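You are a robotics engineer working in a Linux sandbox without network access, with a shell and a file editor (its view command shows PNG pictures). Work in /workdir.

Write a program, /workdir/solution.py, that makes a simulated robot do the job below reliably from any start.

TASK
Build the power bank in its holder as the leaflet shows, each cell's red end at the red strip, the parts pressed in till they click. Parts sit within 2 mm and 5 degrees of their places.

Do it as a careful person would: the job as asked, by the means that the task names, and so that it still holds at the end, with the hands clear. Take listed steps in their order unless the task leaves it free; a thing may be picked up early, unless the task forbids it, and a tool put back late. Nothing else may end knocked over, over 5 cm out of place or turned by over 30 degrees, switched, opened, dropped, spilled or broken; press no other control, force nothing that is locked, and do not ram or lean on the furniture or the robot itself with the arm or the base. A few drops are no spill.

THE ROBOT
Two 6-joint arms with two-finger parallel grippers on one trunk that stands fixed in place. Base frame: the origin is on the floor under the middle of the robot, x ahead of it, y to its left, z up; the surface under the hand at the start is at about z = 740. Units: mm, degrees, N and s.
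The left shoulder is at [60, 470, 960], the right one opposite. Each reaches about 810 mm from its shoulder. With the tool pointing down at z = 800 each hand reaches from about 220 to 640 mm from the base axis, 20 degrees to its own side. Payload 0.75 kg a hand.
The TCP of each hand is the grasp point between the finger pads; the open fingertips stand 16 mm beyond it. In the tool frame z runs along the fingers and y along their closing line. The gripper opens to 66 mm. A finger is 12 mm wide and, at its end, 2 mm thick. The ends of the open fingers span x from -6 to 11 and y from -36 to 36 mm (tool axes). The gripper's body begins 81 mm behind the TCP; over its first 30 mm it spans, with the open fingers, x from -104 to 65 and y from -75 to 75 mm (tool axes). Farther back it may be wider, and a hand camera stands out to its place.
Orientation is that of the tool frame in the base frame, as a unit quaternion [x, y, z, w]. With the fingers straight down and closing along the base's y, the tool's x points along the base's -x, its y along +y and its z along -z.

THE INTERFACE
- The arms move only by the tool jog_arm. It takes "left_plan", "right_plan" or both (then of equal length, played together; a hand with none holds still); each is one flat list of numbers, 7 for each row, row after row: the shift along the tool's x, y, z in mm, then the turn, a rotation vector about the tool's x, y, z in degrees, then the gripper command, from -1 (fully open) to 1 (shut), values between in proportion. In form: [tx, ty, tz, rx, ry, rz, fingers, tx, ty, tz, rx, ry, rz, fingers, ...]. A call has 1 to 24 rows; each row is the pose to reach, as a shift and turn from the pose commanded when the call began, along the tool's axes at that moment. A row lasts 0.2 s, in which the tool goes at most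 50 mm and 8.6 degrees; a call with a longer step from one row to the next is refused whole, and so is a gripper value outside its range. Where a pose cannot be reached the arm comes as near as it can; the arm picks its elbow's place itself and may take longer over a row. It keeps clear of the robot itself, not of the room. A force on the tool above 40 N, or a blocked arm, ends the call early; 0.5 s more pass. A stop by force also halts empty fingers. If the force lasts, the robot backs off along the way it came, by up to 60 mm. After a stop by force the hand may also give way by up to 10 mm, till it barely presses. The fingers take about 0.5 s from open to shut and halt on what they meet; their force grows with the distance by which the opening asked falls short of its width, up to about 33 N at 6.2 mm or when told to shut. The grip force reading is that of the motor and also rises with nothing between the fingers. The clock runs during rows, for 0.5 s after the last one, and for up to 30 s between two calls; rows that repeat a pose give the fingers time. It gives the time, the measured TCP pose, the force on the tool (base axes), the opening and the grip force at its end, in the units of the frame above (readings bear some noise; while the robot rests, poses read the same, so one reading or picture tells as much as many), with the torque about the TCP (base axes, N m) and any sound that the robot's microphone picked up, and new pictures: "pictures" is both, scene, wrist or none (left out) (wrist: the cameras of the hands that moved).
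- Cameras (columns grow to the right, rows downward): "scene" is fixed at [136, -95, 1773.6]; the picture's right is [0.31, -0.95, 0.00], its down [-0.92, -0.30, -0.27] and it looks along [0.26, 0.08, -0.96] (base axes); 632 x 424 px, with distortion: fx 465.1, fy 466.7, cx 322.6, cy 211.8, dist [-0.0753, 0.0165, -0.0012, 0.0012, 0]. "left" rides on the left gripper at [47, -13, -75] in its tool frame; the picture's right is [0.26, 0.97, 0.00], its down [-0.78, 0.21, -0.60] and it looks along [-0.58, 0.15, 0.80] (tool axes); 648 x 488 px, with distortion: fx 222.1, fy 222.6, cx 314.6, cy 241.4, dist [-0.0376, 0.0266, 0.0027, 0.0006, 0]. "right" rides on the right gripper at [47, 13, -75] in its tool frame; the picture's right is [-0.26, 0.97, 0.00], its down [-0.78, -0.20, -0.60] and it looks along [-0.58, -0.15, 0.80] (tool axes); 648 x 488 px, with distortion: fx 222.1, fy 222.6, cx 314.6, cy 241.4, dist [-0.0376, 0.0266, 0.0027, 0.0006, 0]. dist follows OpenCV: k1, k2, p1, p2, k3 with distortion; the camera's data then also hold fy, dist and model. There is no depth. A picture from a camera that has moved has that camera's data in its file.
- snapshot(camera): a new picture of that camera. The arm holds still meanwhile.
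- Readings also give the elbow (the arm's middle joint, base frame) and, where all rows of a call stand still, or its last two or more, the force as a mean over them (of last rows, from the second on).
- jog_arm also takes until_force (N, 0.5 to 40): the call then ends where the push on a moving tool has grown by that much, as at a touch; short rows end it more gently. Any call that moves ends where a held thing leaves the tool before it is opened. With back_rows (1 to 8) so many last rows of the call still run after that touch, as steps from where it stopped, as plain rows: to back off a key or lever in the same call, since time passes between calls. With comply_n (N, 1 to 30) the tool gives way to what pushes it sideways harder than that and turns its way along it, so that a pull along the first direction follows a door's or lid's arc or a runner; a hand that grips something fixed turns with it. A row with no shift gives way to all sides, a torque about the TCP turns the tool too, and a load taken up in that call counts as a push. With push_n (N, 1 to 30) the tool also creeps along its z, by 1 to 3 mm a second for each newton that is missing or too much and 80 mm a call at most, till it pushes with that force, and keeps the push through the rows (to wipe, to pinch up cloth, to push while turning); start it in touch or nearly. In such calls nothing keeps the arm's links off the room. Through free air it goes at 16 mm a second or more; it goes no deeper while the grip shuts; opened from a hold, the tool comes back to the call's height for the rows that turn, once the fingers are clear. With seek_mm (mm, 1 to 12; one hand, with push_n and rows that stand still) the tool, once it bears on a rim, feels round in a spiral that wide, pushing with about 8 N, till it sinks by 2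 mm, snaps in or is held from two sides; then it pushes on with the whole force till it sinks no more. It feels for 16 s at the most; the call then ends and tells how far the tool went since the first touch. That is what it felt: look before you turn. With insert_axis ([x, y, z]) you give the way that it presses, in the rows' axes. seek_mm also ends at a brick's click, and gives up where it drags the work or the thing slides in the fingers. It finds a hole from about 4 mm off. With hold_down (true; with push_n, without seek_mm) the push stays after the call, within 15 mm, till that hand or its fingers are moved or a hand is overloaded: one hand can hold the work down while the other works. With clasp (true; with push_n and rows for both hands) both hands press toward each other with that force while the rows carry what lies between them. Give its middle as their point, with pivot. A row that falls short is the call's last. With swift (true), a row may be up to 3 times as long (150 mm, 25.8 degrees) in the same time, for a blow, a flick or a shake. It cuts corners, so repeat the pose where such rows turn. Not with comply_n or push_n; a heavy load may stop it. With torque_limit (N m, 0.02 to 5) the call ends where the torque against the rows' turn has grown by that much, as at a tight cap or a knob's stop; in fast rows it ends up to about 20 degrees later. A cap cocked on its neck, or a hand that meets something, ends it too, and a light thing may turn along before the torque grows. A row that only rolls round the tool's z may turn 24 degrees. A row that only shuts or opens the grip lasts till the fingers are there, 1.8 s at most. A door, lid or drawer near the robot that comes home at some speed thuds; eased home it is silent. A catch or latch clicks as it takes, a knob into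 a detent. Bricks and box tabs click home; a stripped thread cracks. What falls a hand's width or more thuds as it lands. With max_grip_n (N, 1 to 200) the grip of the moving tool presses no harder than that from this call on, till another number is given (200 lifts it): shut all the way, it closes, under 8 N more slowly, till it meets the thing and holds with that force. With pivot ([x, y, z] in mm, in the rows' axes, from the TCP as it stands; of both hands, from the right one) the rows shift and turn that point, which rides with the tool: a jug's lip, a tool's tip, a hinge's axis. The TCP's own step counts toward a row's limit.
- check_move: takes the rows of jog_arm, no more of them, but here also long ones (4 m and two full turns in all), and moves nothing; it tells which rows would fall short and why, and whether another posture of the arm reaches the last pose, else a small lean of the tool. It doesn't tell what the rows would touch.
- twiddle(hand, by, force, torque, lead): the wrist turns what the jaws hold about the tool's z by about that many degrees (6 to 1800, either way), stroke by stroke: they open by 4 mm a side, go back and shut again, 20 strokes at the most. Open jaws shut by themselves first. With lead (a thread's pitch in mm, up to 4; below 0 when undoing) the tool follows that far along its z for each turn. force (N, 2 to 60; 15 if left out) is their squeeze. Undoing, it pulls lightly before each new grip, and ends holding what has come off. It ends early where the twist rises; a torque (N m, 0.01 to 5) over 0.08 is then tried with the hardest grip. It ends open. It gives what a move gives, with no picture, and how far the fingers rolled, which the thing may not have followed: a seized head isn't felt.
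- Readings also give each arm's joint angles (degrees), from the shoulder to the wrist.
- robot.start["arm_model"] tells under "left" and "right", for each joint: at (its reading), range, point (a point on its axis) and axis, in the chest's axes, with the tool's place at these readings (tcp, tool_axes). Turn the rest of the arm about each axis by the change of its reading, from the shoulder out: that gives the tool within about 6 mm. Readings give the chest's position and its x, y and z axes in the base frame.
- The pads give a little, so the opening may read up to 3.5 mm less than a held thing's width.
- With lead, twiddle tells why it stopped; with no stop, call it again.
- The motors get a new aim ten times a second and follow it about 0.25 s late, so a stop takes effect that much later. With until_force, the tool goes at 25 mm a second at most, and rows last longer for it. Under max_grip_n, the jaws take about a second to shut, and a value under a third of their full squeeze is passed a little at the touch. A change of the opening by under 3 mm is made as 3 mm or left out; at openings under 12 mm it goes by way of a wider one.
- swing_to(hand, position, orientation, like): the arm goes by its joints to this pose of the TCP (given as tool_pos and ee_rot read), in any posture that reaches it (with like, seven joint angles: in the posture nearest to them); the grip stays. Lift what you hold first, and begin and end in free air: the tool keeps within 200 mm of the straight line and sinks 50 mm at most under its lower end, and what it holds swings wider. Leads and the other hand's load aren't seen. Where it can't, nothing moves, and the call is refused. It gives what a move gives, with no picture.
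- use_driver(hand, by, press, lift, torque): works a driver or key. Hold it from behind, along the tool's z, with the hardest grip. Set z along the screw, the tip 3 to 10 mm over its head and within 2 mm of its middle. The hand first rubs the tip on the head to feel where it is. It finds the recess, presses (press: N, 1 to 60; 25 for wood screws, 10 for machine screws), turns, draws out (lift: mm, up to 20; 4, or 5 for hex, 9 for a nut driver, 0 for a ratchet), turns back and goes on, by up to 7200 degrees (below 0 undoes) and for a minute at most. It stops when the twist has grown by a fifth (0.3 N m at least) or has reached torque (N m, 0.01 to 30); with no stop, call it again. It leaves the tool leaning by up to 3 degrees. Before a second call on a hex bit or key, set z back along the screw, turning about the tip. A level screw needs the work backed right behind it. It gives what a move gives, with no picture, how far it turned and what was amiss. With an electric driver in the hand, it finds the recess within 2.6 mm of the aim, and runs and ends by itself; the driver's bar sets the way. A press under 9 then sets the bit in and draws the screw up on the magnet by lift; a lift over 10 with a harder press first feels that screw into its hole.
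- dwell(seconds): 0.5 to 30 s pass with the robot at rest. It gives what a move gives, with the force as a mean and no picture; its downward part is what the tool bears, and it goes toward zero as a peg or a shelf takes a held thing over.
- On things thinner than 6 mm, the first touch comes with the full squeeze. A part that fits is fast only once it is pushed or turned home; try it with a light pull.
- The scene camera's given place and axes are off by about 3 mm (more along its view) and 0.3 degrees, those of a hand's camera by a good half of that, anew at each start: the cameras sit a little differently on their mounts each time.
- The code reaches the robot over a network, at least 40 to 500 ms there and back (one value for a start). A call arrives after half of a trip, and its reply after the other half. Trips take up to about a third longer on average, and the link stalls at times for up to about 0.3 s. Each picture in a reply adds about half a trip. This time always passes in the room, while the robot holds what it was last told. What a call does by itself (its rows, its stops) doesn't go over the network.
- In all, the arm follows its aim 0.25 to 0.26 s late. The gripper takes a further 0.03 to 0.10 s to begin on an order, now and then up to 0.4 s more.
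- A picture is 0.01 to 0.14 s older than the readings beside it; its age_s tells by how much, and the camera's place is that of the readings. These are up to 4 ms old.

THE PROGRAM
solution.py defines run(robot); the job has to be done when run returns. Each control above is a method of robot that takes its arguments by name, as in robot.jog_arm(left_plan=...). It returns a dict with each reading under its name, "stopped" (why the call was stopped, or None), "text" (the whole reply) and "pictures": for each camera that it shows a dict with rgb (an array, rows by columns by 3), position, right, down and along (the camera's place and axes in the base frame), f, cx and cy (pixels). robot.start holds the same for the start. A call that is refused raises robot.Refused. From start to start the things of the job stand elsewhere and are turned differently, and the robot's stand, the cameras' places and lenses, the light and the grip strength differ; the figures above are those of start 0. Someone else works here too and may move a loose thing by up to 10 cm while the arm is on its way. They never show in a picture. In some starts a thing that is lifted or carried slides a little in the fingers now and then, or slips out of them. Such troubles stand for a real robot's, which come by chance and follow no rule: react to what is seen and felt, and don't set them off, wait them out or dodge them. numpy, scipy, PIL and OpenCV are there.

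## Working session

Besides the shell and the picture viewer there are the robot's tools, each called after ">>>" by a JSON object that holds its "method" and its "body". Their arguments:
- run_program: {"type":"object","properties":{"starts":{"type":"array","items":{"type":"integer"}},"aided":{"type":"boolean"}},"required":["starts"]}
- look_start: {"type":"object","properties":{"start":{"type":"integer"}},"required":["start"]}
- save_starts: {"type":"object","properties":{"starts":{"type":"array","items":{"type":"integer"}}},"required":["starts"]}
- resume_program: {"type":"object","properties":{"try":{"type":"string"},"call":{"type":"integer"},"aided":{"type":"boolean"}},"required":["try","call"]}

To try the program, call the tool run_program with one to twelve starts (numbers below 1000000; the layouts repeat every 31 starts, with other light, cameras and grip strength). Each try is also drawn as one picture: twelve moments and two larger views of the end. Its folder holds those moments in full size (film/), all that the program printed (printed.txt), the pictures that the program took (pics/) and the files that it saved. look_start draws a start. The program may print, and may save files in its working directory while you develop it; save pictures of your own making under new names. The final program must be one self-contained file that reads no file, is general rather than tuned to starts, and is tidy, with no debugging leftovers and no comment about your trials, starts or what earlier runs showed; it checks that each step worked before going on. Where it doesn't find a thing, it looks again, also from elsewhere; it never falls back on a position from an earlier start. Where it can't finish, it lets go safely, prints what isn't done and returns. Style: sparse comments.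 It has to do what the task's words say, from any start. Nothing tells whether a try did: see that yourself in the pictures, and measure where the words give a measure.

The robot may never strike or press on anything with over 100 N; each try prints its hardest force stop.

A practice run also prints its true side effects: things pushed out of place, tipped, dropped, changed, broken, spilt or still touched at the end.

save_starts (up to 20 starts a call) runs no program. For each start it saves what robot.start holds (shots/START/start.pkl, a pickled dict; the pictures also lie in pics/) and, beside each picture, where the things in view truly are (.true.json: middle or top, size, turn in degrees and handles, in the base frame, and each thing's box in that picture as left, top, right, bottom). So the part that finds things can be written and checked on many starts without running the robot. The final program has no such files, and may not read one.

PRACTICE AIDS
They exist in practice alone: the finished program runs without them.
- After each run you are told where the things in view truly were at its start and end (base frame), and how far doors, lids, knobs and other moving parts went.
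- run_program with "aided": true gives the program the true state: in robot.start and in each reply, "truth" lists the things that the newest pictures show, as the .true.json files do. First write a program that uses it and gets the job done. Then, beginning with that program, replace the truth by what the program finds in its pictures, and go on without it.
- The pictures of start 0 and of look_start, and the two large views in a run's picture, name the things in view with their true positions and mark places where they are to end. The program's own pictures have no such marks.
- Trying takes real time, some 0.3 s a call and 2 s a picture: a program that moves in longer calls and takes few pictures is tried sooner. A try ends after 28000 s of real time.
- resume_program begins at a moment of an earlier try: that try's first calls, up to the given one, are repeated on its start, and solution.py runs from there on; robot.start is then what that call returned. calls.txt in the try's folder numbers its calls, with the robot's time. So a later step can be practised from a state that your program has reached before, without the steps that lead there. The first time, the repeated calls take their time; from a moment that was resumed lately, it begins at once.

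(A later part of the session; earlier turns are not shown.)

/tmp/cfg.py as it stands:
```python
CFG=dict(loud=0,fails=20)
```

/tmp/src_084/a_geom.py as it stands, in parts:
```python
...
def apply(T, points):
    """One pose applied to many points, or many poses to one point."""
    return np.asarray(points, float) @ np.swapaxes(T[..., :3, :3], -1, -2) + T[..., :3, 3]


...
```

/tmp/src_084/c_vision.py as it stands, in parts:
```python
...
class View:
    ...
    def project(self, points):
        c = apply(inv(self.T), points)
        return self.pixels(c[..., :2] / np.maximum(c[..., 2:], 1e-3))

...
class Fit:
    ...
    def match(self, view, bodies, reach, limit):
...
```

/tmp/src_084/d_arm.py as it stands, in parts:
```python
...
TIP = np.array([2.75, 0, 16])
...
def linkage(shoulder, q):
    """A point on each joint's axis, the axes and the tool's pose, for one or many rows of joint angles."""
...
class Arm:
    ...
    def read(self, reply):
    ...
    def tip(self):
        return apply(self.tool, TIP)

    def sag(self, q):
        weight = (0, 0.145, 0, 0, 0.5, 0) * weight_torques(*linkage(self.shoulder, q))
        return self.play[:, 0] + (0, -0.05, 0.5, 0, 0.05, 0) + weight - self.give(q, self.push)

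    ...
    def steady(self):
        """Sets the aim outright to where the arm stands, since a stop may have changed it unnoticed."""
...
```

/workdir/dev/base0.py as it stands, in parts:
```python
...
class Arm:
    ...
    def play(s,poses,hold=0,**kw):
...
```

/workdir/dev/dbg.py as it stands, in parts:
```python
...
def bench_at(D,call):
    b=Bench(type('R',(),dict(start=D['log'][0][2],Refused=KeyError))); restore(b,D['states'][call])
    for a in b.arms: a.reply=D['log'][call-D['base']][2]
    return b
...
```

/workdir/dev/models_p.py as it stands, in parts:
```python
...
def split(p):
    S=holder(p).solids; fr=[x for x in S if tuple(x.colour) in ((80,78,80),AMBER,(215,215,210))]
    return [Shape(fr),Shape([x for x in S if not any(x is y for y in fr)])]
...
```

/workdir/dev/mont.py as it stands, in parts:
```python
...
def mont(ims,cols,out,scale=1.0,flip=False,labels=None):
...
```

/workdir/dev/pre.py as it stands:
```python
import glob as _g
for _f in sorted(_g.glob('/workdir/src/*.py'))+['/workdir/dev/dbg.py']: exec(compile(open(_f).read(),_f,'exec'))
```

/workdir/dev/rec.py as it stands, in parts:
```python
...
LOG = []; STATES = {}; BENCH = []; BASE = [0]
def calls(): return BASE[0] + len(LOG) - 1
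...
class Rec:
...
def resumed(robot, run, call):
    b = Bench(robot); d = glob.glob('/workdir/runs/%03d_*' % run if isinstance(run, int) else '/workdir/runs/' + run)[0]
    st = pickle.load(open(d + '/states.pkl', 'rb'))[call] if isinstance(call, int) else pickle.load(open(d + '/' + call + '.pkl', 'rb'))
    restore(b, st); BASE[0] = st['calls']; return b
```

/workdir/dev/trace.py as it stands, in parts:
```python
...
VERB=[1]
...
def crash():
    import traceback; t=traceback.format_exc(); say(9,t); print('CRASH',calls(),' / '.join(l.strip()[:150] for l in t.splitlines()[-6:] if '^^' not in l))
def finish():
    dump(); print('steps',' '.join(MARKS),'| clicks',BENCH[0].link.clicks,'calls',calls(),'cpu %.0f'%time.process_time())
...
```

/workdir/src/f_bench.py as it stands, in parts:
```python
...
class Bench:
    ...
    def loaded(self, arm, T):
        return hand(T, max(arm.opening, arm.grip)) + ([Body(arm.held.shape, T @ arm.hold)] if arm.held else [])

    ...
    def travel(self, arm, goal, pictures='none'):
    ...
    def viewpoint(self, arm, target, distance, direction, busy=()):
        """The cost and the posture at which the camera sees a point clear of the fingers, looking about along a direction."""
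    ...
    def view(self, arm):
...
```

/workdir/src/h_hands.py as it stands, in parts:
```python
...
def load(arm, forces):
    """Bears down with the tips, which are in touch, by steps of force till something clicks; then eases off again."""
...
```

```bash
cd /workdir && cat > dev/r7.py <<'EOF'
def run(robot):
    robot=Rec(robot); VERB[0]=2; LOUD[0]=CFG.get('loud',0)
    try:
        b=resumed(robot,*CFG['st']); L,R=b.arms
        def tell(s,a=R): print(calls(),s,a.tip.round(1),'lag',(a.q-a.aim-a.sag(a.q)).round(1),'op',a.opening,[(x['name'][:5],x['centre'],x['tilt']) for x in LOG[-1][2].get('truth',[]) if x['name'] in('lower shell','charger board')])
        def peek(t,d,dist=130):
            _,q=b.viewpoint(L,np.array(t,float),dist,np.array(d,float),b.loaded(R,R.tool)); b.travel(L,q,'wrist'); v=b.view(L)
            p=v.project(np.array(t,float)); M=np.array([[-5,0,(p[0]+60)*5],[0,-5,(p[1]+60)*5]],float)
            cv2.imwrite('peek%d.png'%calls(),cv2.warpAffine((255*(v.rgb.clip(0,255)/255.)**.6).astype(np.uint8),M,(600,600),flags=cv2.INTER_CUBIC)[...,::-1])
        exec(open('/tmp/exp.py').read() if 0 else CFG['do'],dict(globals(),**locals()))
    except Exception: crash()
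    finally: finish()
EOF
./mk r7 "st=('086_start241',249),do='''
def own():
    v=b.view(R); p=v.project(R.tip); M=np.array([[-4,0,(p[0]+75)*4],[0,-4,(p[1]+75)*4]],float)
    cv2.imwrite('own%d.png'%calls(),cv2.warpAffine((255*(v.rgb.clip(0,255)/255.)**.6).astype(np.uint8),M,(600,600),flags=cv2.INTER_CUBIC)[...,::-1])
own(); tell('start')
peek(R.tip,(0.3,-0.7,-0.7)); tell('peek')
rise(R,15); own(); tell('rose')
peek(R.tip,(0.3,-0.7,-0.7)); tell('peek')
'''"
```

```text
(no output)
```

>>> {"method": "resume_program", "body": {"try": "086_start241", "call": 249, "aided": true}}

```text
start 241: the program ran to its end; ended at 612 s after 1 calls; force stops 3, the hardest at 40 N; side effects: none; picture: runs/087_start241/film.png
truly, at the start (base frame, mm): red contact strip middle [628.0, 300.0, 754.0], turned -90.0 degrees; white contact strip middle [582.0, 300.0, 754.0], turned -90.0 degrees; protection board middle [606.0, -150.0, 754.0], turned -105.0 degrees; round cell middle [320.0, 461.0, 749.0], turned -46.0 degrees; round cell middle [333.0, 264.0, 749.0], turned -167.0 degrees; round cell middle [417.0, 156.0, 749.0], turned 68.0 degrees; round cell middle [503.0, 354.0, 755.0], turned -90.0 degrees; round cell middle [503.0, 300.0, 755.0], turned -90.0 degrees; round cell middle [503.0, 246.0, 755.0], turned 90.0 degrees; charger board middle [558.0, -223.0, 759.0], turned -109.0 degrees; charge gauge middle [408.0, -209.0, 751.0], turned 165.0 degrees; power button middle [343.0, -99.0, 744.0], turned -41.0 degrees; torch module middle [499.0, -232.0, 751.0], turned 165.0 degrees; upper shell middle [402.0, 65.0, 767.0], turned -90.0 degrees; parts board middle [510.0, 300.0, 746.0], turned -90.0 degrees; thumb nut middle [450.0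, 445.0, 758.0], turned -90.0 degrees
truly, at the end (base frame, mm): red contact strip middle [628.0, 300.0, 754.0], turned -90.0 degrees; white contact strip middle [582.0, 300.0, 754.0], turned -90.0 degrees; protection board middle [606.0, -150.0, 755.0], turned -105.0 degrees; round cell middle [320.0, 461.0, 749.0], turned -46.0 degrees; round cell middle [333.0, 264.0, 749.0], turned -167.0 degrees; round cell middle [417.0, 156.0, 749.0], turned 68.0 degrees; round cell middle [503.0, 354.0, 755.0], turned -90.0 degrees; round cell middle [503.0, 300.0, 755.0], turned -90.0 degrees; round cell middle [503.0, 246.0, 755.0], turned 90.0 degrees; charger board middle [534.0, -7.0, 762.0], turned -90.0 degrees; charge gauge middle [408.0, -209.0, 751.0], turned 165.0 degrees; power button middle [343.0, -99.0, 744.0], turned -41.0 degrees; torch module middle [560.0, -11.0, 767.0], turned 90.0 degrees; upper shell middle [402.0, 65.0, 767.0], turned -90.0 degrees; lower shell middle [535.0, 65.0, 762.0], turned -90.0 degrees; parts board middle [527.0, -165.0, 747.0], turned -105.0 degrees
250 start [559.  -13.1 780.8] lag [-0.   1.  -0.1 -0.  -0.4  0.2] op 15.8 [('charg', [534.0, -7.0, 762.0], 0), ('lower', [535.0, 65.0, 762.0], 0)]
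steps  | clicks 2 calls 250 cpu 2
```

```bash
cd /workdir && ./mk r7 "st=('086_start241',249),do='''
def own():
    v=b.view(R); p=v.project(R.tip); M=np.array([[-4,0,(p[0]+75)*4],[0,-4,(p[1]+75)*4]],float)
    cv2.imwrite('own%d.png'%calls(),cv2.warpAffine((255*(v.rgb.clip(0,255)/255.)**.6).astype(np.uint8),M,(600,600),flags=cv2.INTER_CUBIC)[...,::-1])
own(); tell('start')
R.steady(); own(); tell('steady')
rise(R,30); own(); tell('rose')
peek(R.tip,(0.5,-0.7,-0.6),210); tell('peek')
'''"
```

```text
(no output)
```

>>> {"method": "resume_program", "body": {"try": "086_start241", "call": 249, "aided": true}}

```text
start 241: the program ran to its end; ended at 623 s after 7 calls; force stops 0; side effects: none; picture: runs/088_start241/film.png
truly, at the start (base frame, mm): red contact strip middle [628.0, 300.0, 754.0], turned -90.0 degrees; white contact strip middle [582.0, 300.0, 754.0], turned -90.0 degrees; protection board middle [606.0, -150.0, 754.0], turned -105.0 degrees; round cell middle [320.0, 461.0, 749.0], turned -46.0 degrees; round cell middle [333.0, 264.0, 749.0], turned -167.0 degrees; round cell middle [417.0, 156.0, 749.0], turned 68.0 degrees; round cell middle [503.0, 354.0, 755.0], turned -90.0 degrees; round cell middle [503.0, 300.0, 755.0], turned -90.0 degrees; round cell middle [503.0, 246.0, 755.0], turned 90.0 degrees; charger board middle [558.0, -223.0, 759.0], turned -109.0 degrees; charge gauge middle [408.0, -209.0, 751.0], turned 165.0 degrees; power button middle [343.0, -99.0, 744.0], turned -41.0 degrees; torch module middle [499.0, -232.0, 751.0], turned 165.0 degrees; upper shell middle [402.0, 65.0, 767.0], turned -90.0 degrees; parts board middle [510.0, 300.0, 746.0], turned -90.0 degrees; thumb nut middle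 [450.0, 445.0, 758.0], turned -90.0 degrees
truly, at the end (base frame, mm): red contact strip middle [628.0, 300.0, 754.0], turned -90.0 degrees; white contact strip middle [582.0, 300.0, 754.0], turned -90.0 degrees; protection board middle [606.0, -150.0, 755.0], turned -105.0 degrees; round cell middle [320.0, 461.0, 749.0], turned -46.0 degrees; round cell middle [333.0, 264.0, 749.0], turned -167.0 degrees; round cell middle [417.0, 156.0, 749.0], turned 68.0 degrees; round cell middle [503.0, 354.0, 755.0], turned -90.0 degrees; round cell middle [503.0, 300.0, 755.0], turned -90.0 degrees; round cell middle [503.0, 246.0, 755.0], turned 90.0 degrees; charger board middle [534.0, -7.0, 762.0], turned -90.0 degrees; charge gauge middle [408.0, -209.0, 751.0], turned 165.0 degrees; power button middle [343.0, -99.0, 744.0], turned -41.0 degrees; torch module middle [560.0, -11.0, 767.0], turned 90.0 degrees; upper shell middle [402.0, 65.0, 767.0], turned -90.0 degrees; lower shell middle [535.0, 65.0, 762.0], turned -90.0 degrees; parts board middle [527.0, -165.0, 747.0], turned -105.0 degrees
250 start [559.  -13.1 780.8] lag [-0.   1.  -0.1 -0.  -0.4  0.2] op 15.8 [('charg', [534.0, -7.0, 762.0], 0), ('lower', [535.0, 65.0, 762.0], 0)]
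252 steady [556.9 -13.8 774.6] lag [ 0.   0.2  0.7 -0.1 -0.6  0.4] op 15.8 [('charg', [534.0, -7.0, 762.0], 0), ('lower', [535.0, 65.0, 762.0], 0)]
254 rose [549.9 -15.9 780.8] lag [ 0.3  2.4 -0.2  0.3 -0.2  0.1] op 15.8 [('charg', [534.0, -7.0, 762.0], 0), ('lower', [535.0, 65.0, 762.0], 0)]
256 peek [549.9 -15.9 780.8] lag [ 0.3  2.4 -0.2  0.3 -0.2  0.1] op 15.8 [('charg', [534.0, -7.0, 762.0], 0), ('lower', [535.0, 65.0, 762.0], 0)]
steps  | clicks 2 calls 256 cpu 1
```

```bash
cd /workdir && python - <<'EOF'
exec(open('/workdir/dev/pre.py').read())
d=sorted(_g.glob('runs/*_start241'))[-1]; fs=sorted(_g.glob(d+'/own*.png'))+_g.glob(d+'/peek*.png'); print(fs)
mont([cv2.resize(cv2.imread(f)[...,::-1],(500,500)) for f in fs],2,'/tmp/v.png')
EOF
```

```text
['runs/088_start241/own250.png', 'runs/088_start241/own252.png', 'runs/088_start241/own254.png', 'runs/088_start241/peek256.png']
```

View /tmp/v.png

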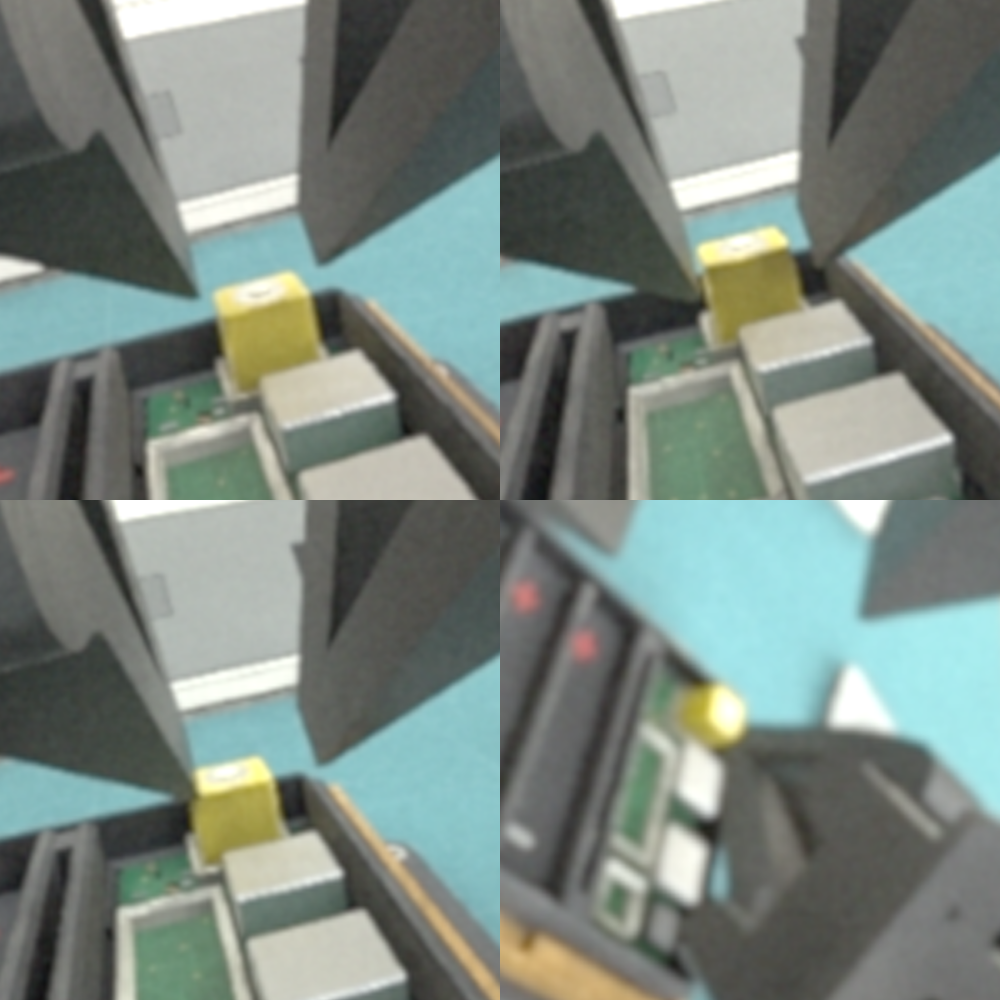

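```bash
cd /workdir && cat > /tmp/r3.py <<'EOF'
exec(open('/workdir/dev/pre.py').read())
np.set_printoptions(precision=1)
for run,a,b_ in eval(sys.argv[1]):
    D=load(run); print(run)
    for c in range(a,b_+1):
        n,k,r=D['log'][c]; A=bench_at(D,c).arms[1]
        if n=='snapshot' or n=='jog_arm' and 'right_plan' not in k: continue
        print(c,n[:4],'q-aim',(A.q-A.aim),'off',A.play[:,0],'play',A.play[:,1],'aimtip',apply(linkage(A.shoulder,A.aim)[2],TIP),'tip',apply(linkage(A.shoulder,A.q)[2],TIP),'t %.1f'%r['t'])
EOF
python /tmp/r3.py "[('086_start241',236,238),('086_start241',247,256),('082_start179',135,141)]"
```

```text
086_start241
236 jog_ q-aim [-0.  -0.3 -0.1  0.2  0.5 -1.3] off [-0.2 -1.2 -0.3 -1.2  0.2  0.5] play [0.3 0.6 0.5 0.1 0.1 0.3] aimtip [519.6  19.4 822.9] tip [520.2  18.3 826.2] t 593.4
237 jog_ q-aim [ 0.1  0.  -0.6  0.1  0.4 -0.7] off [-0.2 -0.9 -0.9 -0.4  0.3 -0.3] play [0.3 0.6 0.5 0.1 0.  0.3] aimtip [553.   -0.8 793.5] tip [553.4   0.6 796.7] t 596.2
238 jog_ q-aim [ 0.  -0.5 -0.5  0.3  0.2 -0.3] off [-0.2 -1.1 -0.7 -0.   0.2 -0.1] play [0.3 0.6 0.4 0.1 0.  0.3] aimtip [551.4  -7.  772.6] tip [553.2  -4.6 780.7] t 598.3
086_start241
247 jog_ q-aim [-0.2 -0.1 -0.4  0.3  0.3 -0.6] off [-0.2 -1.2 -0.7  0.1  0.2 -0.1] play [0.3 0.6 0.4 0.2 0.  0.3] aimtip [554.3  -3.3 766.8] tip [556.2  -4.3 769.1] t 608.1
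248 jog_ q-aim [-0.1 -0.1 -0.4  0.4  0.3 -0.4] off [-0.2 -1.2 -0.7  0.1  0.2 -0.1] play [0.3 0.6 0.4 0.2 0.  0.3] aimtip [554.3  -3.3 766.8] tip [555.8  -3.7 769.2] t 609.5
249 jog_ q-aim [-0.2  1.2 -0.3  0.1 -0.1  0. ] off [-0.2 -1.2 -0.7  0.1  0.2 -0.1] play [0.3 0.6 0.4 0.2 0.  0.3] aimtip [554.   -1.9 794.8] tip [554.4  -4.9 782.7] t 611.7
250 swin q-aim [-0.2  0.4  0.6 -0.  -0.4  0.3] off [-0.2 -1.2 -0.7  0.1  0.2 -0.1] play [0.3 0.6 0.4 0.2 0.  0.3] aimtip [553.1  -2.5 784.7] tip [552.2  -5.5 776.9] t 612.5
251 jog_ q-aim [ 0.1  2.8 -0.2  0.5  0.  -0. ] off [-0.2 -1.2 -0.7  0.1  0.2 -0.1] play [0.3 0.6 0.4 0.2 0.  0.3] aimtip [550.6  -4.2 812.3] tip [544.6  -8.7 780.2] t 614.8
252 jog_ q-aim [ 0.2  0.4 -0.3 -0.1  0.4 -0.8] off [-0.1 -0.3 -0.4  0.1  0.2 -0.4] play [0.3 0.6 0.4 0.2 0.  0.3] aimtip [ 401.  -229.4  759.2] tip [ 399.7 -228.5  757.3] t 619.7
253 jog_ q-aim [-0.2  0.3  1.2 -0.1 -0.4 -0.1] off [ 0.  -0.1  0.2 -0.2 -0.4  0.1] play [0.3 0.6 0.5 0.1 0.1 0.3] aimtip [ 402.3 -214.   778.8] tip [ 396.6 -220.6  771.5] t 623.2
254 jog_ q-aim [ 0.4  0.3 -0.2 -0.5  0.4  0.7] off [ 0.  -0.1  0.2 -0.2 -0.4  0.1] play [0.3 0.6 0.5 0.1 0.1 0.3] aimtip [ 414.2 -208.9  795.1] tip [ 411.4 -207.6  792.8] t 629.0
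255 jog_ q-aim [ 0.4  0.2  0.1 -0.2  0.1  0.6] off [ 0.1 -0.1  0.1 -0.1 -0.1  0.3] play [0.3 0.6 0.5 0.1 0.1 0.3] aimtip [ 417.1 -215.7  780.4] tip [ 414.2 -214.4  778.1] t 631.8
256 jog_ q-aim [ 0.3  0.4  0.1  0.4 -0.2 -1. ] off [ 0.1 -0.1  0.1 -0.1 -0.1  0.3] play [0.3 0.6 0.5 0.1 0.1 0.3] aimtip [ 407.4 -222.3  789.8] tip [ 404.9 -220.8  786.7] t 637.6
082_start179
135 jog_ q-aim [-0.2 -0.2  0.1  0.1  0.2 -0.2] off [-0.2 -1.2 -0.4  0.1 -0.1 -0.2] play [0.3 0.8 0.5 0.1 0.  0.3] aimtip [554.7  -1.  767.6] tip [556.6  -3.4 769.5] t 396.2
136 jog_ q-aim [-0.2  1.3 -0.4  0.1  0.2  0.3] off [-0.2 -1.2 -0.4  0.1 -0.1 -0.2] play [0.3 0.8 0.5 0.1 0.  0.3] aimtip [555.5  -1.3 798.1] tip [555.4  -5.3 785.1] t 398.6
137 swin q-aim [-0.2  0.7  0.2  0.1  0.1 -0.2] off [-0.2 -1.2 -0.4  0.1 -0.1 -0.2] play [0.3 0.8 0.5 0.1 0.  0.3] aimtip [554.7  -2.7 788.5] tip [554.1  -7.1 779. ] t 399.7
138 jog_ q-aim [-0.   2.4  0.2  0.1 -0.1  0.3] off [-0.2 -1.2 -0.4  0.1 -0.1 -0.2] play [0.3 0.8 0.5 0.1 0.  0.3] aimtip [552.9  -5.4 817.4] tip [548.9 -11.2 788.7] t 402.1
139 jog_ q-aim [ 0.3  0.3  0.  -0.3 -0.  -0.3] off [-0.  -0.4 -0.  -0.2 -0.2 -0.1] play [0.3 0.7 0.5 0.1 0.  0.3] aimtip [ 397.7 -225.9  773.6] tip [ 395.9 -225.3  771.4] t 407.9
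140 jog_ q-aim [ 0.4  0.3  0.1 -0.2  0.1  0.5] off [-0.  -0.4 -0.  -0.2 -0.2 -0.1] play [0.3 0.7 0.5 0.1 0.  0.3] aimtip [ 414.7 -211.6  789.1] tip [ 411.7 -210.6  786.4] t 414.4
141 jog_ q-aim [ 0.3  0.4  0.1 -0.5  0.3  0.8] off [ 0.   0.2 -0.  -0.4  0.1  0.4] play [0.3 0.7 0.5 0.1 0.  0.3] aimtip [ 415.2 -213.4  775.7] tip [ 411.4 -213.1  771.9] t 417.0
```

```bash
cd /workdir && cat > /tmp/r4.py <<'EOF'
exec(open('/workdir/dev/pre.py').read())
np.set_printoptions(precision=1)
for run,a,b_ in eval(sys.argv[1]):
    D=load(run); print(run); last=None
    for c in range(a,b_+1):
        n,k,r=D['log'][c]; A=bench_at(D,c).arms[1]
        if n=='snapshot' or n=='jog_arm' and 'right_plan' not in k or n=='swing_to' and k['hand']!='right': continue
        ex=[x for x in r if not x.startswith(('left','right','chest')) and x not in('t','stopped','text','pictures','truth','heard','stops so far')]
        if last is None or abs(A.play[:,0]-last).max()>0.35 or n=='swing_to' or r['stopped'] or ex:
            print(c,n[:4],len(k.get('right_plan',[]))//7,'q',A.q.round(),'off',A.play[:,0],'tip',A.tip.round(),(r['stopped'] or '')[:30],ex); last=A.play[:,0].copy()
EOF
python /tmp/r4.py "[('086_start241',186,250),('082_start179',70,138),('076_start68',60,109)]"
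```

```text
086_start241
186 jog_ 2 q [ 33.  64.  46.  42.  53. 108.] off [-0.1 -0.2  0.4 -0.1 -0.2 -0. ] tip [546. -17. 766.]  []
189 swin 0 q [ 33.  63.  46.  41.  54. 109.] off [-0.1 -0.2  0.4 -0.1 -0.2 -0. ] tip [546. -17. 782.]  []
193 jog_ 9 q [  50.   61.   46.  -20.   50. -115.] off [ 0.  -0.2 -0.  -0.   0.   0.1] tip [535.  -4. 770.]  []
202 jog_ 3 q [  50.   62.   46.  -20.   49. -115.] off [ 0.  -0.2 -0.  -0.   0.  -0. ] tip [532.  -3. 762.] stopped in row 3 (right hand): ['stopped in row 3 (right hand)']
205 jog_ 14 q [  38.   34.   94.  -24.   45. -105.] off [-0.2 -1.  -0.1  0.1 -0.5 -0.2] tip [ 486. -221.  789.]  []
206 jog_ 22 q [ 18.  37.  92.  36.  47. -75.] off [-0.2 -0.9 -0.5  0.4  0.3 -0.6] tip [ 502. -236.  783.]  []
208 jog_ 8 q [  42.   34.   99.  -39.   42. -149.] off [-0.2 -1.  -0.8  0.1 -0.2 -0.1] tip [ 478. -230.  777.]  []
210 jog_ 13 q [ 41.  37.  92. -36.  47.  41.] off [-0.2 -1.1 -0.3  0.1 -0.2  0.3] tip [ 492. -227.  779.]  []
212 jog_ 10 q [ 21.  34.  96.  24.  44. 145.] off [-0.1 -1.1 -0.6  0.6 -0.  -0.5] tip [ 485. -245.  779.]  []
214 jog_ 21 q [ 36.  45.  69.  -9.  74. -30.] off [-0.2 -1.4 -0.2  0.3 -0.2  0.1] tip [ 480. -211.  795.]  []
225 jog_ 6 q [  60.   53.   56.  -10.   60. -132.] off [-0.1 -1.5 -0.2 -0.5 -0.3  0.3] tip [399.  28. 781.]  []
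229 jog_ 14 q [ 66.  37.  92. -61.  33. -82.] off [-0.2 -0.7 -0.8 -0.3  0.5 -0. ] tip [392.   0. 814.]  []
230 jog_ 11 q [ 67.  43.  85. -59.  32. -85.] off [-0.2 -1.1 -0.3 -0.6  0.5 -0. ] tip [396.  30. 796.]  []
231 jog_ 7 q [ 67.  45.  84. -61.  32. -82.] off [-0.2 -1.2 -0.3 -1.   0.2  0.5] tip [397.  32. 782.]  []
237 jog_ 11 q [ 54.  61.  50. -52.  47.  88.] off [-0.2 -0.9 -0.9 -0.4  0.3 -0.3] tip [559.  -7. 794.]  []
239 jog_ 6 q [ 54.  63.  51. -54.  46.  91.] off [-0.2 -1.2 -0.7  0.1  0.2 -0.1] tip [559. -13. 773.]  []
250 swin 0 q [ 54.  62.  52. -53.  46.  89.] off [-0.2 -1.2 -0.7  0.1  0.2 -0.1] tip [557. -14. 775.]  []
082_start179
70 jog_ 3 q [  50.   63.   45.  -19.   50. -116.] off [ 0.   0.   0.5 -0.2 -0.3  0.1] tip [534.  -5. 761.]  []
86 jog_ 3 q [  50.   63.   44.  -20.   51. -115.] off [ 0.  -0.1  0.3  0.  -0.3  0. ] tip [533.  -2. 761.] stopped in row 3 (right hand): ['stopped in row 3 (right hand)']
89 jog_ 14 q [  38.   34.   93.  -23.   46. -105.] off [-0.2 -0.8  0.1  0.2 -0.5 -0.2] tip [ 486. -218.  788.]  []
90 jog_ 16 q [  41.   34.  100.  -39.   43. -149.] off [-0.2 -1.3  0.1  0.  -0.4  0.2] tip [ 477. -234.  777.]  []
92 jog_ 8 q [ 18.  37.  92.  36.  47. -75.] off [-0.1 -1.2 -0.3  0.6  0.2 -0.3] tip [ 502. -233.  781.]  []
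106 jog_ 2 q [  60.   53.   53.  -10.   62. -132.] off [-0.1 -1.3 -0.2  0.5 -0.   0.2] tip [400.  33. 798.]  []
107 jog_ 7 q [  60.   54.   55.  -10.   60. -132.] off [-0.1 -1.3 -0.3 -0.4  0.1  0.2] tip [399.  30. 784.]  []
111 jog_ 14 q [ 66.  37.  93. -60.  32. -82.] off [-0.2 -1.1 -0.4  0.1  0.2 -0.2] tip [388.   2. 817.]  []
137 swin 0 q [ 54.  63.  50. -53.  48.  89.] off [-0.2 -1.2 -0.4  0.1 -0.1 -0.2] tip [558. -15. 777.]  []
076_start68
60 swin 0 q [ 30.  51.  60.  21.  60. 110.] off [ 0.   0.1  0.1 -0.  -0.1 -0. ] tip [ 533. -121.  782.]  []
79 jog_ 3 q [ 31.  55.  56.  21.  60. 112.] off [ 0.  -0.   0.2 -0.  -0.1 -0.1] tip [ 535. -107.  763.] stopped in row 3 (right hand): ['stopped in row 3 (right hand)']
82 jog_ 12 q [26. 31. 95. 17. 48. 87.] off [-0.  -0.9  0.1  0.4 -0.5 -0.4] tip [ 462. -222.  792.]  []
84 jog_ 5 q [ 41.  28. 109. -35.  26.   9.] off [ 0.  -0.8 -0.5  0.   0.  -0.1] tip [ 453. -198.  783.]  []
86 jog_ 23 q [ 11.  35. 108.  71.  50. 104.] off [ 0.1 -0.8 -0.5  0.4  0.2 -0.4] tip [ 443. -229.  773.]  []
89 jog_ 11 q [  13.   48.   84.   54.   71. -134.] off [ 0.2 -0.9 -0.6  0.4  0.2  0. ] tip [ 455. -210.  768.]  []
96 jog_ 6 q [ 44.  47.  80. -53.  34. -94.] off [ 0.1 -1.  -0.6 -0.4  0.2  0.2] tip [ 562. -117.  781.]  []
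108 swin 0 q [ 44.  47.  80. -50.  34. -96.] off [ 0.1 -1.1 -0.6 -0.5  0.1  0.5] tip [ 557. -117.  779.]  []
```

```bash
cd /workdir && ./e <<'EOF'
sub(D,"self.ways, self.push, self.stops = np.zeros(6), np.zeros(3), 0","self.ways, self.push, self.stops, self.jolted = np.zeros(6), np.zeros(3), 0, False")
sub(D,'''            self.aim = self.q if self.reply['stopped'] else aim
''','''            self.jolted = bool(self.reply['stopped'])
            self.aim = self.q if self.jolted else aim
''')
sub(D,"            arm.aim, arm.stops = (arm.q, arm.stops + 1) if cut else (now[-1, k], 0)\n","            arm.aim, arm.stops, arm.jolted = (arm.q, arm.stops + 1, True) if cut else (now[-1, k], 0, arm.jolted)\n")
sub(D,'''    for arm, path in paths.items():
        lead, arm.ways''','''    for arm, path in paths.items():
        if free and arm.jolted:
            arm.steady()
        lead, arm.ways''')
EOF
cat src/i_lid.py | grep -n -E "steady|Setback|move\(|send\(" | cut -c1-150
python - <<'EOF'
import glob,re,os
for p in sorted(glob.glob('/workdir/runs/0[78]*/trace.txt')):
    run=p.split('/')[-2]
    if run<'076' or run[:3] in('085','087','088'): continue
    L=open(p).read().splitlines(); s=[]
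    for l in L:
        if 'DONE charger' in l: break
        m=re.match(r'\d+  load (\w+) (\d+) \[(.*?)\] \[(.*?)\] ?(.*)',l)
        if m and (m[2]!='1' or m[1]=='True'): s.append('%s%s/%.0f%s'%(m[1][0],m[2],float(m[4].split(',')[2]),'!' if m[5] else ''))
    else: continue
    if s: print(run[4+5:],' '.join(s),end=' | ')
EOF
```

```text
29:    move({arm: arm.joints_for(np.array([blend(A, B, u) for A, B, n in zip(tools, tools[1:], counts) for u in np.arange(1, n + 1) / n]))
49:    raise Setback('the lid is not between the hands')
59:    send(aims, 'wrist')
74:            raise Setback('the lid is not where it was')
77:        raise Setback('the lid is not where it was')
106:        raise Setback('the lid is not on the shell')
139:    raise Setback('the lid does not click')
57 T2/19 | 62 T2/22 | 65 T3/22 | 68 F5/32 T4/28! | 81 T2/17 | 64 T4/29 | 111 T4/31 | 112 F3/23 T2/19 T3/24 | 115 T2/20 | 116 T2/22 | 93 T1/16 | 95 T5/33 | 125 T4/32 | 127 T4/27 | 128 T3/22 T2/19 | 129 T2/17 | 149 F5/32 F5/33 T5/30 | 150 T4/29 | 156 T2/20 | 161 T2/20 | 162 T4/28 | 163 T2/20 | 169 T4/29 | 176 T3/22 | 164 T2/18 | 165 T2/18 | 166 T4/27 | 167 T3/21 | 176 T4/26 | 182 T2/17 | 168 T3/21 | 170 T4/25 | 171 T2/18 | 175 T4/27 | 179 F5/28 T4/24! | 185 T4/27 | 1010 T1/11 | 158 T1/9 | 173 T2/21 | 204 T2/19 | 217 T1/14 | 219 T2/17 | 221 T3/21 | 240 T3/24 | 241 F5/30 F3/20! F5/24 F4/25! | 243 T3/23 | 245 T2/19 | 246 T2/14 | 266 T3/25 | 
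```

```bash
cd /workdir && python - <<'EOF'
import glob,re,os,collections
C=collections.defaultdict(collections.Counter); rows=[]
for p in sorted(glob.glob('/workdir/runs/0[78]*/trace.txt')):
    run=p.split('/')[-2]
    if run<'076' or run[:3] in('085','087','088'): continue
    s=[]; row={}
    for l in open(p).read().splitlines():
        m=re.match(r'\d+  load (\w+) (\d+) \[(.*?)\] \[(.*?)\] ?(.*)',l)
        if m and (m[2]!='1' or m[1]=='True'): s.append((m[1][0]+m[2]+'!'*bool(m[5]),float(m[4].split(',')[2])))
        if ' DONE ' in l:
            n=l.split(' DONE ')[1]
            for x in s: C[n][x[0]]+=1
            if s: row.setdefault(n,[]).append(s[-1][1])
            s=[]
    if 'lid' in row: rows.append((run,{k:round(sum(v)/len(v)) for k,v in row.items() if 'strip' not in k and k!='guard'}))
for n,c in C.items(): print(n,sorted(c.items()))
import numpy as np
K=['charger','torch','gauge','button','cell','lid']; A=np.array([[r[k] for k in K] for _,r in rows if all(k in r for k in K)]); print(np.corrcoef(A.T).round(1)[0],np.percentile(A,[5,50,95,100],axis=0))
EOF
sed -n 60,139p src/i_lid.py
```

```text
charger [('F3', 1), ('F3!', 1), ('F4!', 1), ('F5', 6), ('T1', 4), ('T2', 20), ('T3', 10), ('T4', 12), ('T4!', 2), ('T5', 2)]
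torch [('F5', 2), ('F6', 1), ('T1', 26), ('T2', 23), ('T3', 1), ('T5', 1)]
gauge [('F5', 4), ('T1', 1), ('T2', 19), ('T3', 14), ('T4', 7), ('T4!', 1), ('T5', 4)]
button [('F2!', 1), ('F3!', 2), ('F4!', 7), ('F5', 82), ('T1', 30), ('T2', 14)]
cell [('T1', 193), ('T2', 61)]
lid [('F5', 2), ('T2', 3), ('T3', 25), ('T3!', 1), ('T4', 10), ('T5', 2), ('T5!', 1)]
[ 1.  -0.2  0.  -0.2 -0.2  0.2] [[14.  8. 15.  8. 12. 20.]
 [21. 12. 23. 13. 14. 25.]
 [30. 19. 32. 20. 16. 31.]
 [33. 34. 33. 22. 16. 34.]]


def lay_lid(bench, lid, place):
    """Carries the lid between both hands and sets it on the shell."""
    raised, above = flat(*lid.T[:2, 3], place[2, 3] + 28, heading(lid.T[:3, 0])), shifted(place, Z * 28)
    places = np.array([lid.T, *(blend(raised, above, u) for u in np.linspace(0, 1, 7)), place])
    holds, marks = {arm: clasp_for(bench, arm, lid, places) for arm in bench.arms}, bench.landmarks()

    def backed(distance):
        return {arm: shifted(hold, Y * arm.sign * distance) for arm, hold in holds.items()}
    for arm in sorted(bench.arms, key=lambda arm: -arm.q[1]):
        arm.grip = OPEN
        bench.travel(arm, shifted(lid.T @ backed(10)[arm], Z * 30), 'wrist')
        if not take_bearing(bench, arm, [lid], 4):
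            raise Setback('the lid is not where it was')
    carry(backed(6), [lid.T])
    if not all([take_bearing(bench, arm, [lid]) for arm in bench.arms]):
        raise Setback('the lid is not where it was')
    for distance in (3, 2.5, 0):
        carry(backed(distance), [lid.T], 2, 'none', distance > 0)
    bear(bench, lid, CLASP)
    holds = find_lid(bench, lid, holds)
    if abs(lid.T[2, 3] - TABLE - 20) < 4 and gap(lid.T, place)[0] > 50:
        bench.stands.append(Body(STAND, lid.T))
    carry(holds, [shifted(lid.T, Z * 18), raised], 5)
    holds = find_lid(bench, lid, holds)
    carry(holds, [above], 10)
    for height in (16, 8, 6, 6, 6, 6):
        holds = find_lid(bench, lid, holds, marks)
        off = overhang(lid, place)
        if np.abs(off[:, :2]).max() < 1.3 and off[:, 2].max() < 10:
            break
        carry(holds, [shifted(place, Z * height)], 3)
    carry(holds, [place], 2, free=False)
    holds = find_lid(bench, lid, holds, marks)
    bear(bench, lid, 0)
    carry(backed(10), [lid.T, shifted(lid.T, Z * 28)], 4, 'none', False)


def inspect_lid(bench, lid):
    view = bench.look(lid.middle, 150, X - Z)
    bench.shell.T = bench.holder.T
    Fit([(view, bench.scene([lid, bench.shell, bench.holder]))],
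        [freedom([view], lid.middle, 3, 1), freedom([lid], lid.middle, (2.5, 2.5, 1), (0.5, 1, 1.5)),
         freedom([bench.shell], bench.shell.middle, (0.5, 0.5, 0), (0, 0, 0.25))], (20, 8, 4, 3))
    if share(lid) < 0.5:
        raise Setback('the lid is not on the shell')


def wipe(bench, lid, side, end):
    """Tips a corner of the lid that hangs over down beside the shell's lip, and draws it in against that."""
    corner, inner = apply(lid.T, [(side * 29, end * 82, 13), (0, end * 53, 13)])
    arm, T = pressing(bench, [corner, inner])
    T = touch(bench, arm, T, [lid])
    for arm.push, shift in ((-4 * Z, 0), (2 * unit(inner - corner) - 4 * Z, 0.8)):
        glide(arm, shifted(T, (inner - corner) * shift), step=3, free=False)
    arm.push = np.zeros(3)
    rise(arm, 20)


def close(bench, lid, place):
    """Gets the lid onto the shell, squares it up and presses it home."""
    if np.abs(overhang(lid, bench.shell.T @ place)).max() > 9:
        lay_lid(bench, lid, bench.shell.T @ place)
    wiped = 0
    for attempt in range(9):
        inspect_lid(bench, lid)
        off = overhang(lid, bench.shell.T @ place)
        if np.abs(off).max() > 9:
            break
        if np.abs(off[:, :2]).max() > 0.9 and wiped < 2 or attempt and not wiped:
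            end = int(off[:, 1].mean() > 0) if abs(off[:, 1].mean()) > 0.7 else np.abs(off[:, 0]).argmax()
            wipe(bench, lid, np.sign(off[end, 0]), SIDES[end])
            wiped += 1
        elif press(bench, *pressing(bench, [apply(lid.T, Z * 13)]), [lid]):
            lid.seated = True
            return
        else:
            wiped = 0
    raise Setback('the lid does not click')
```

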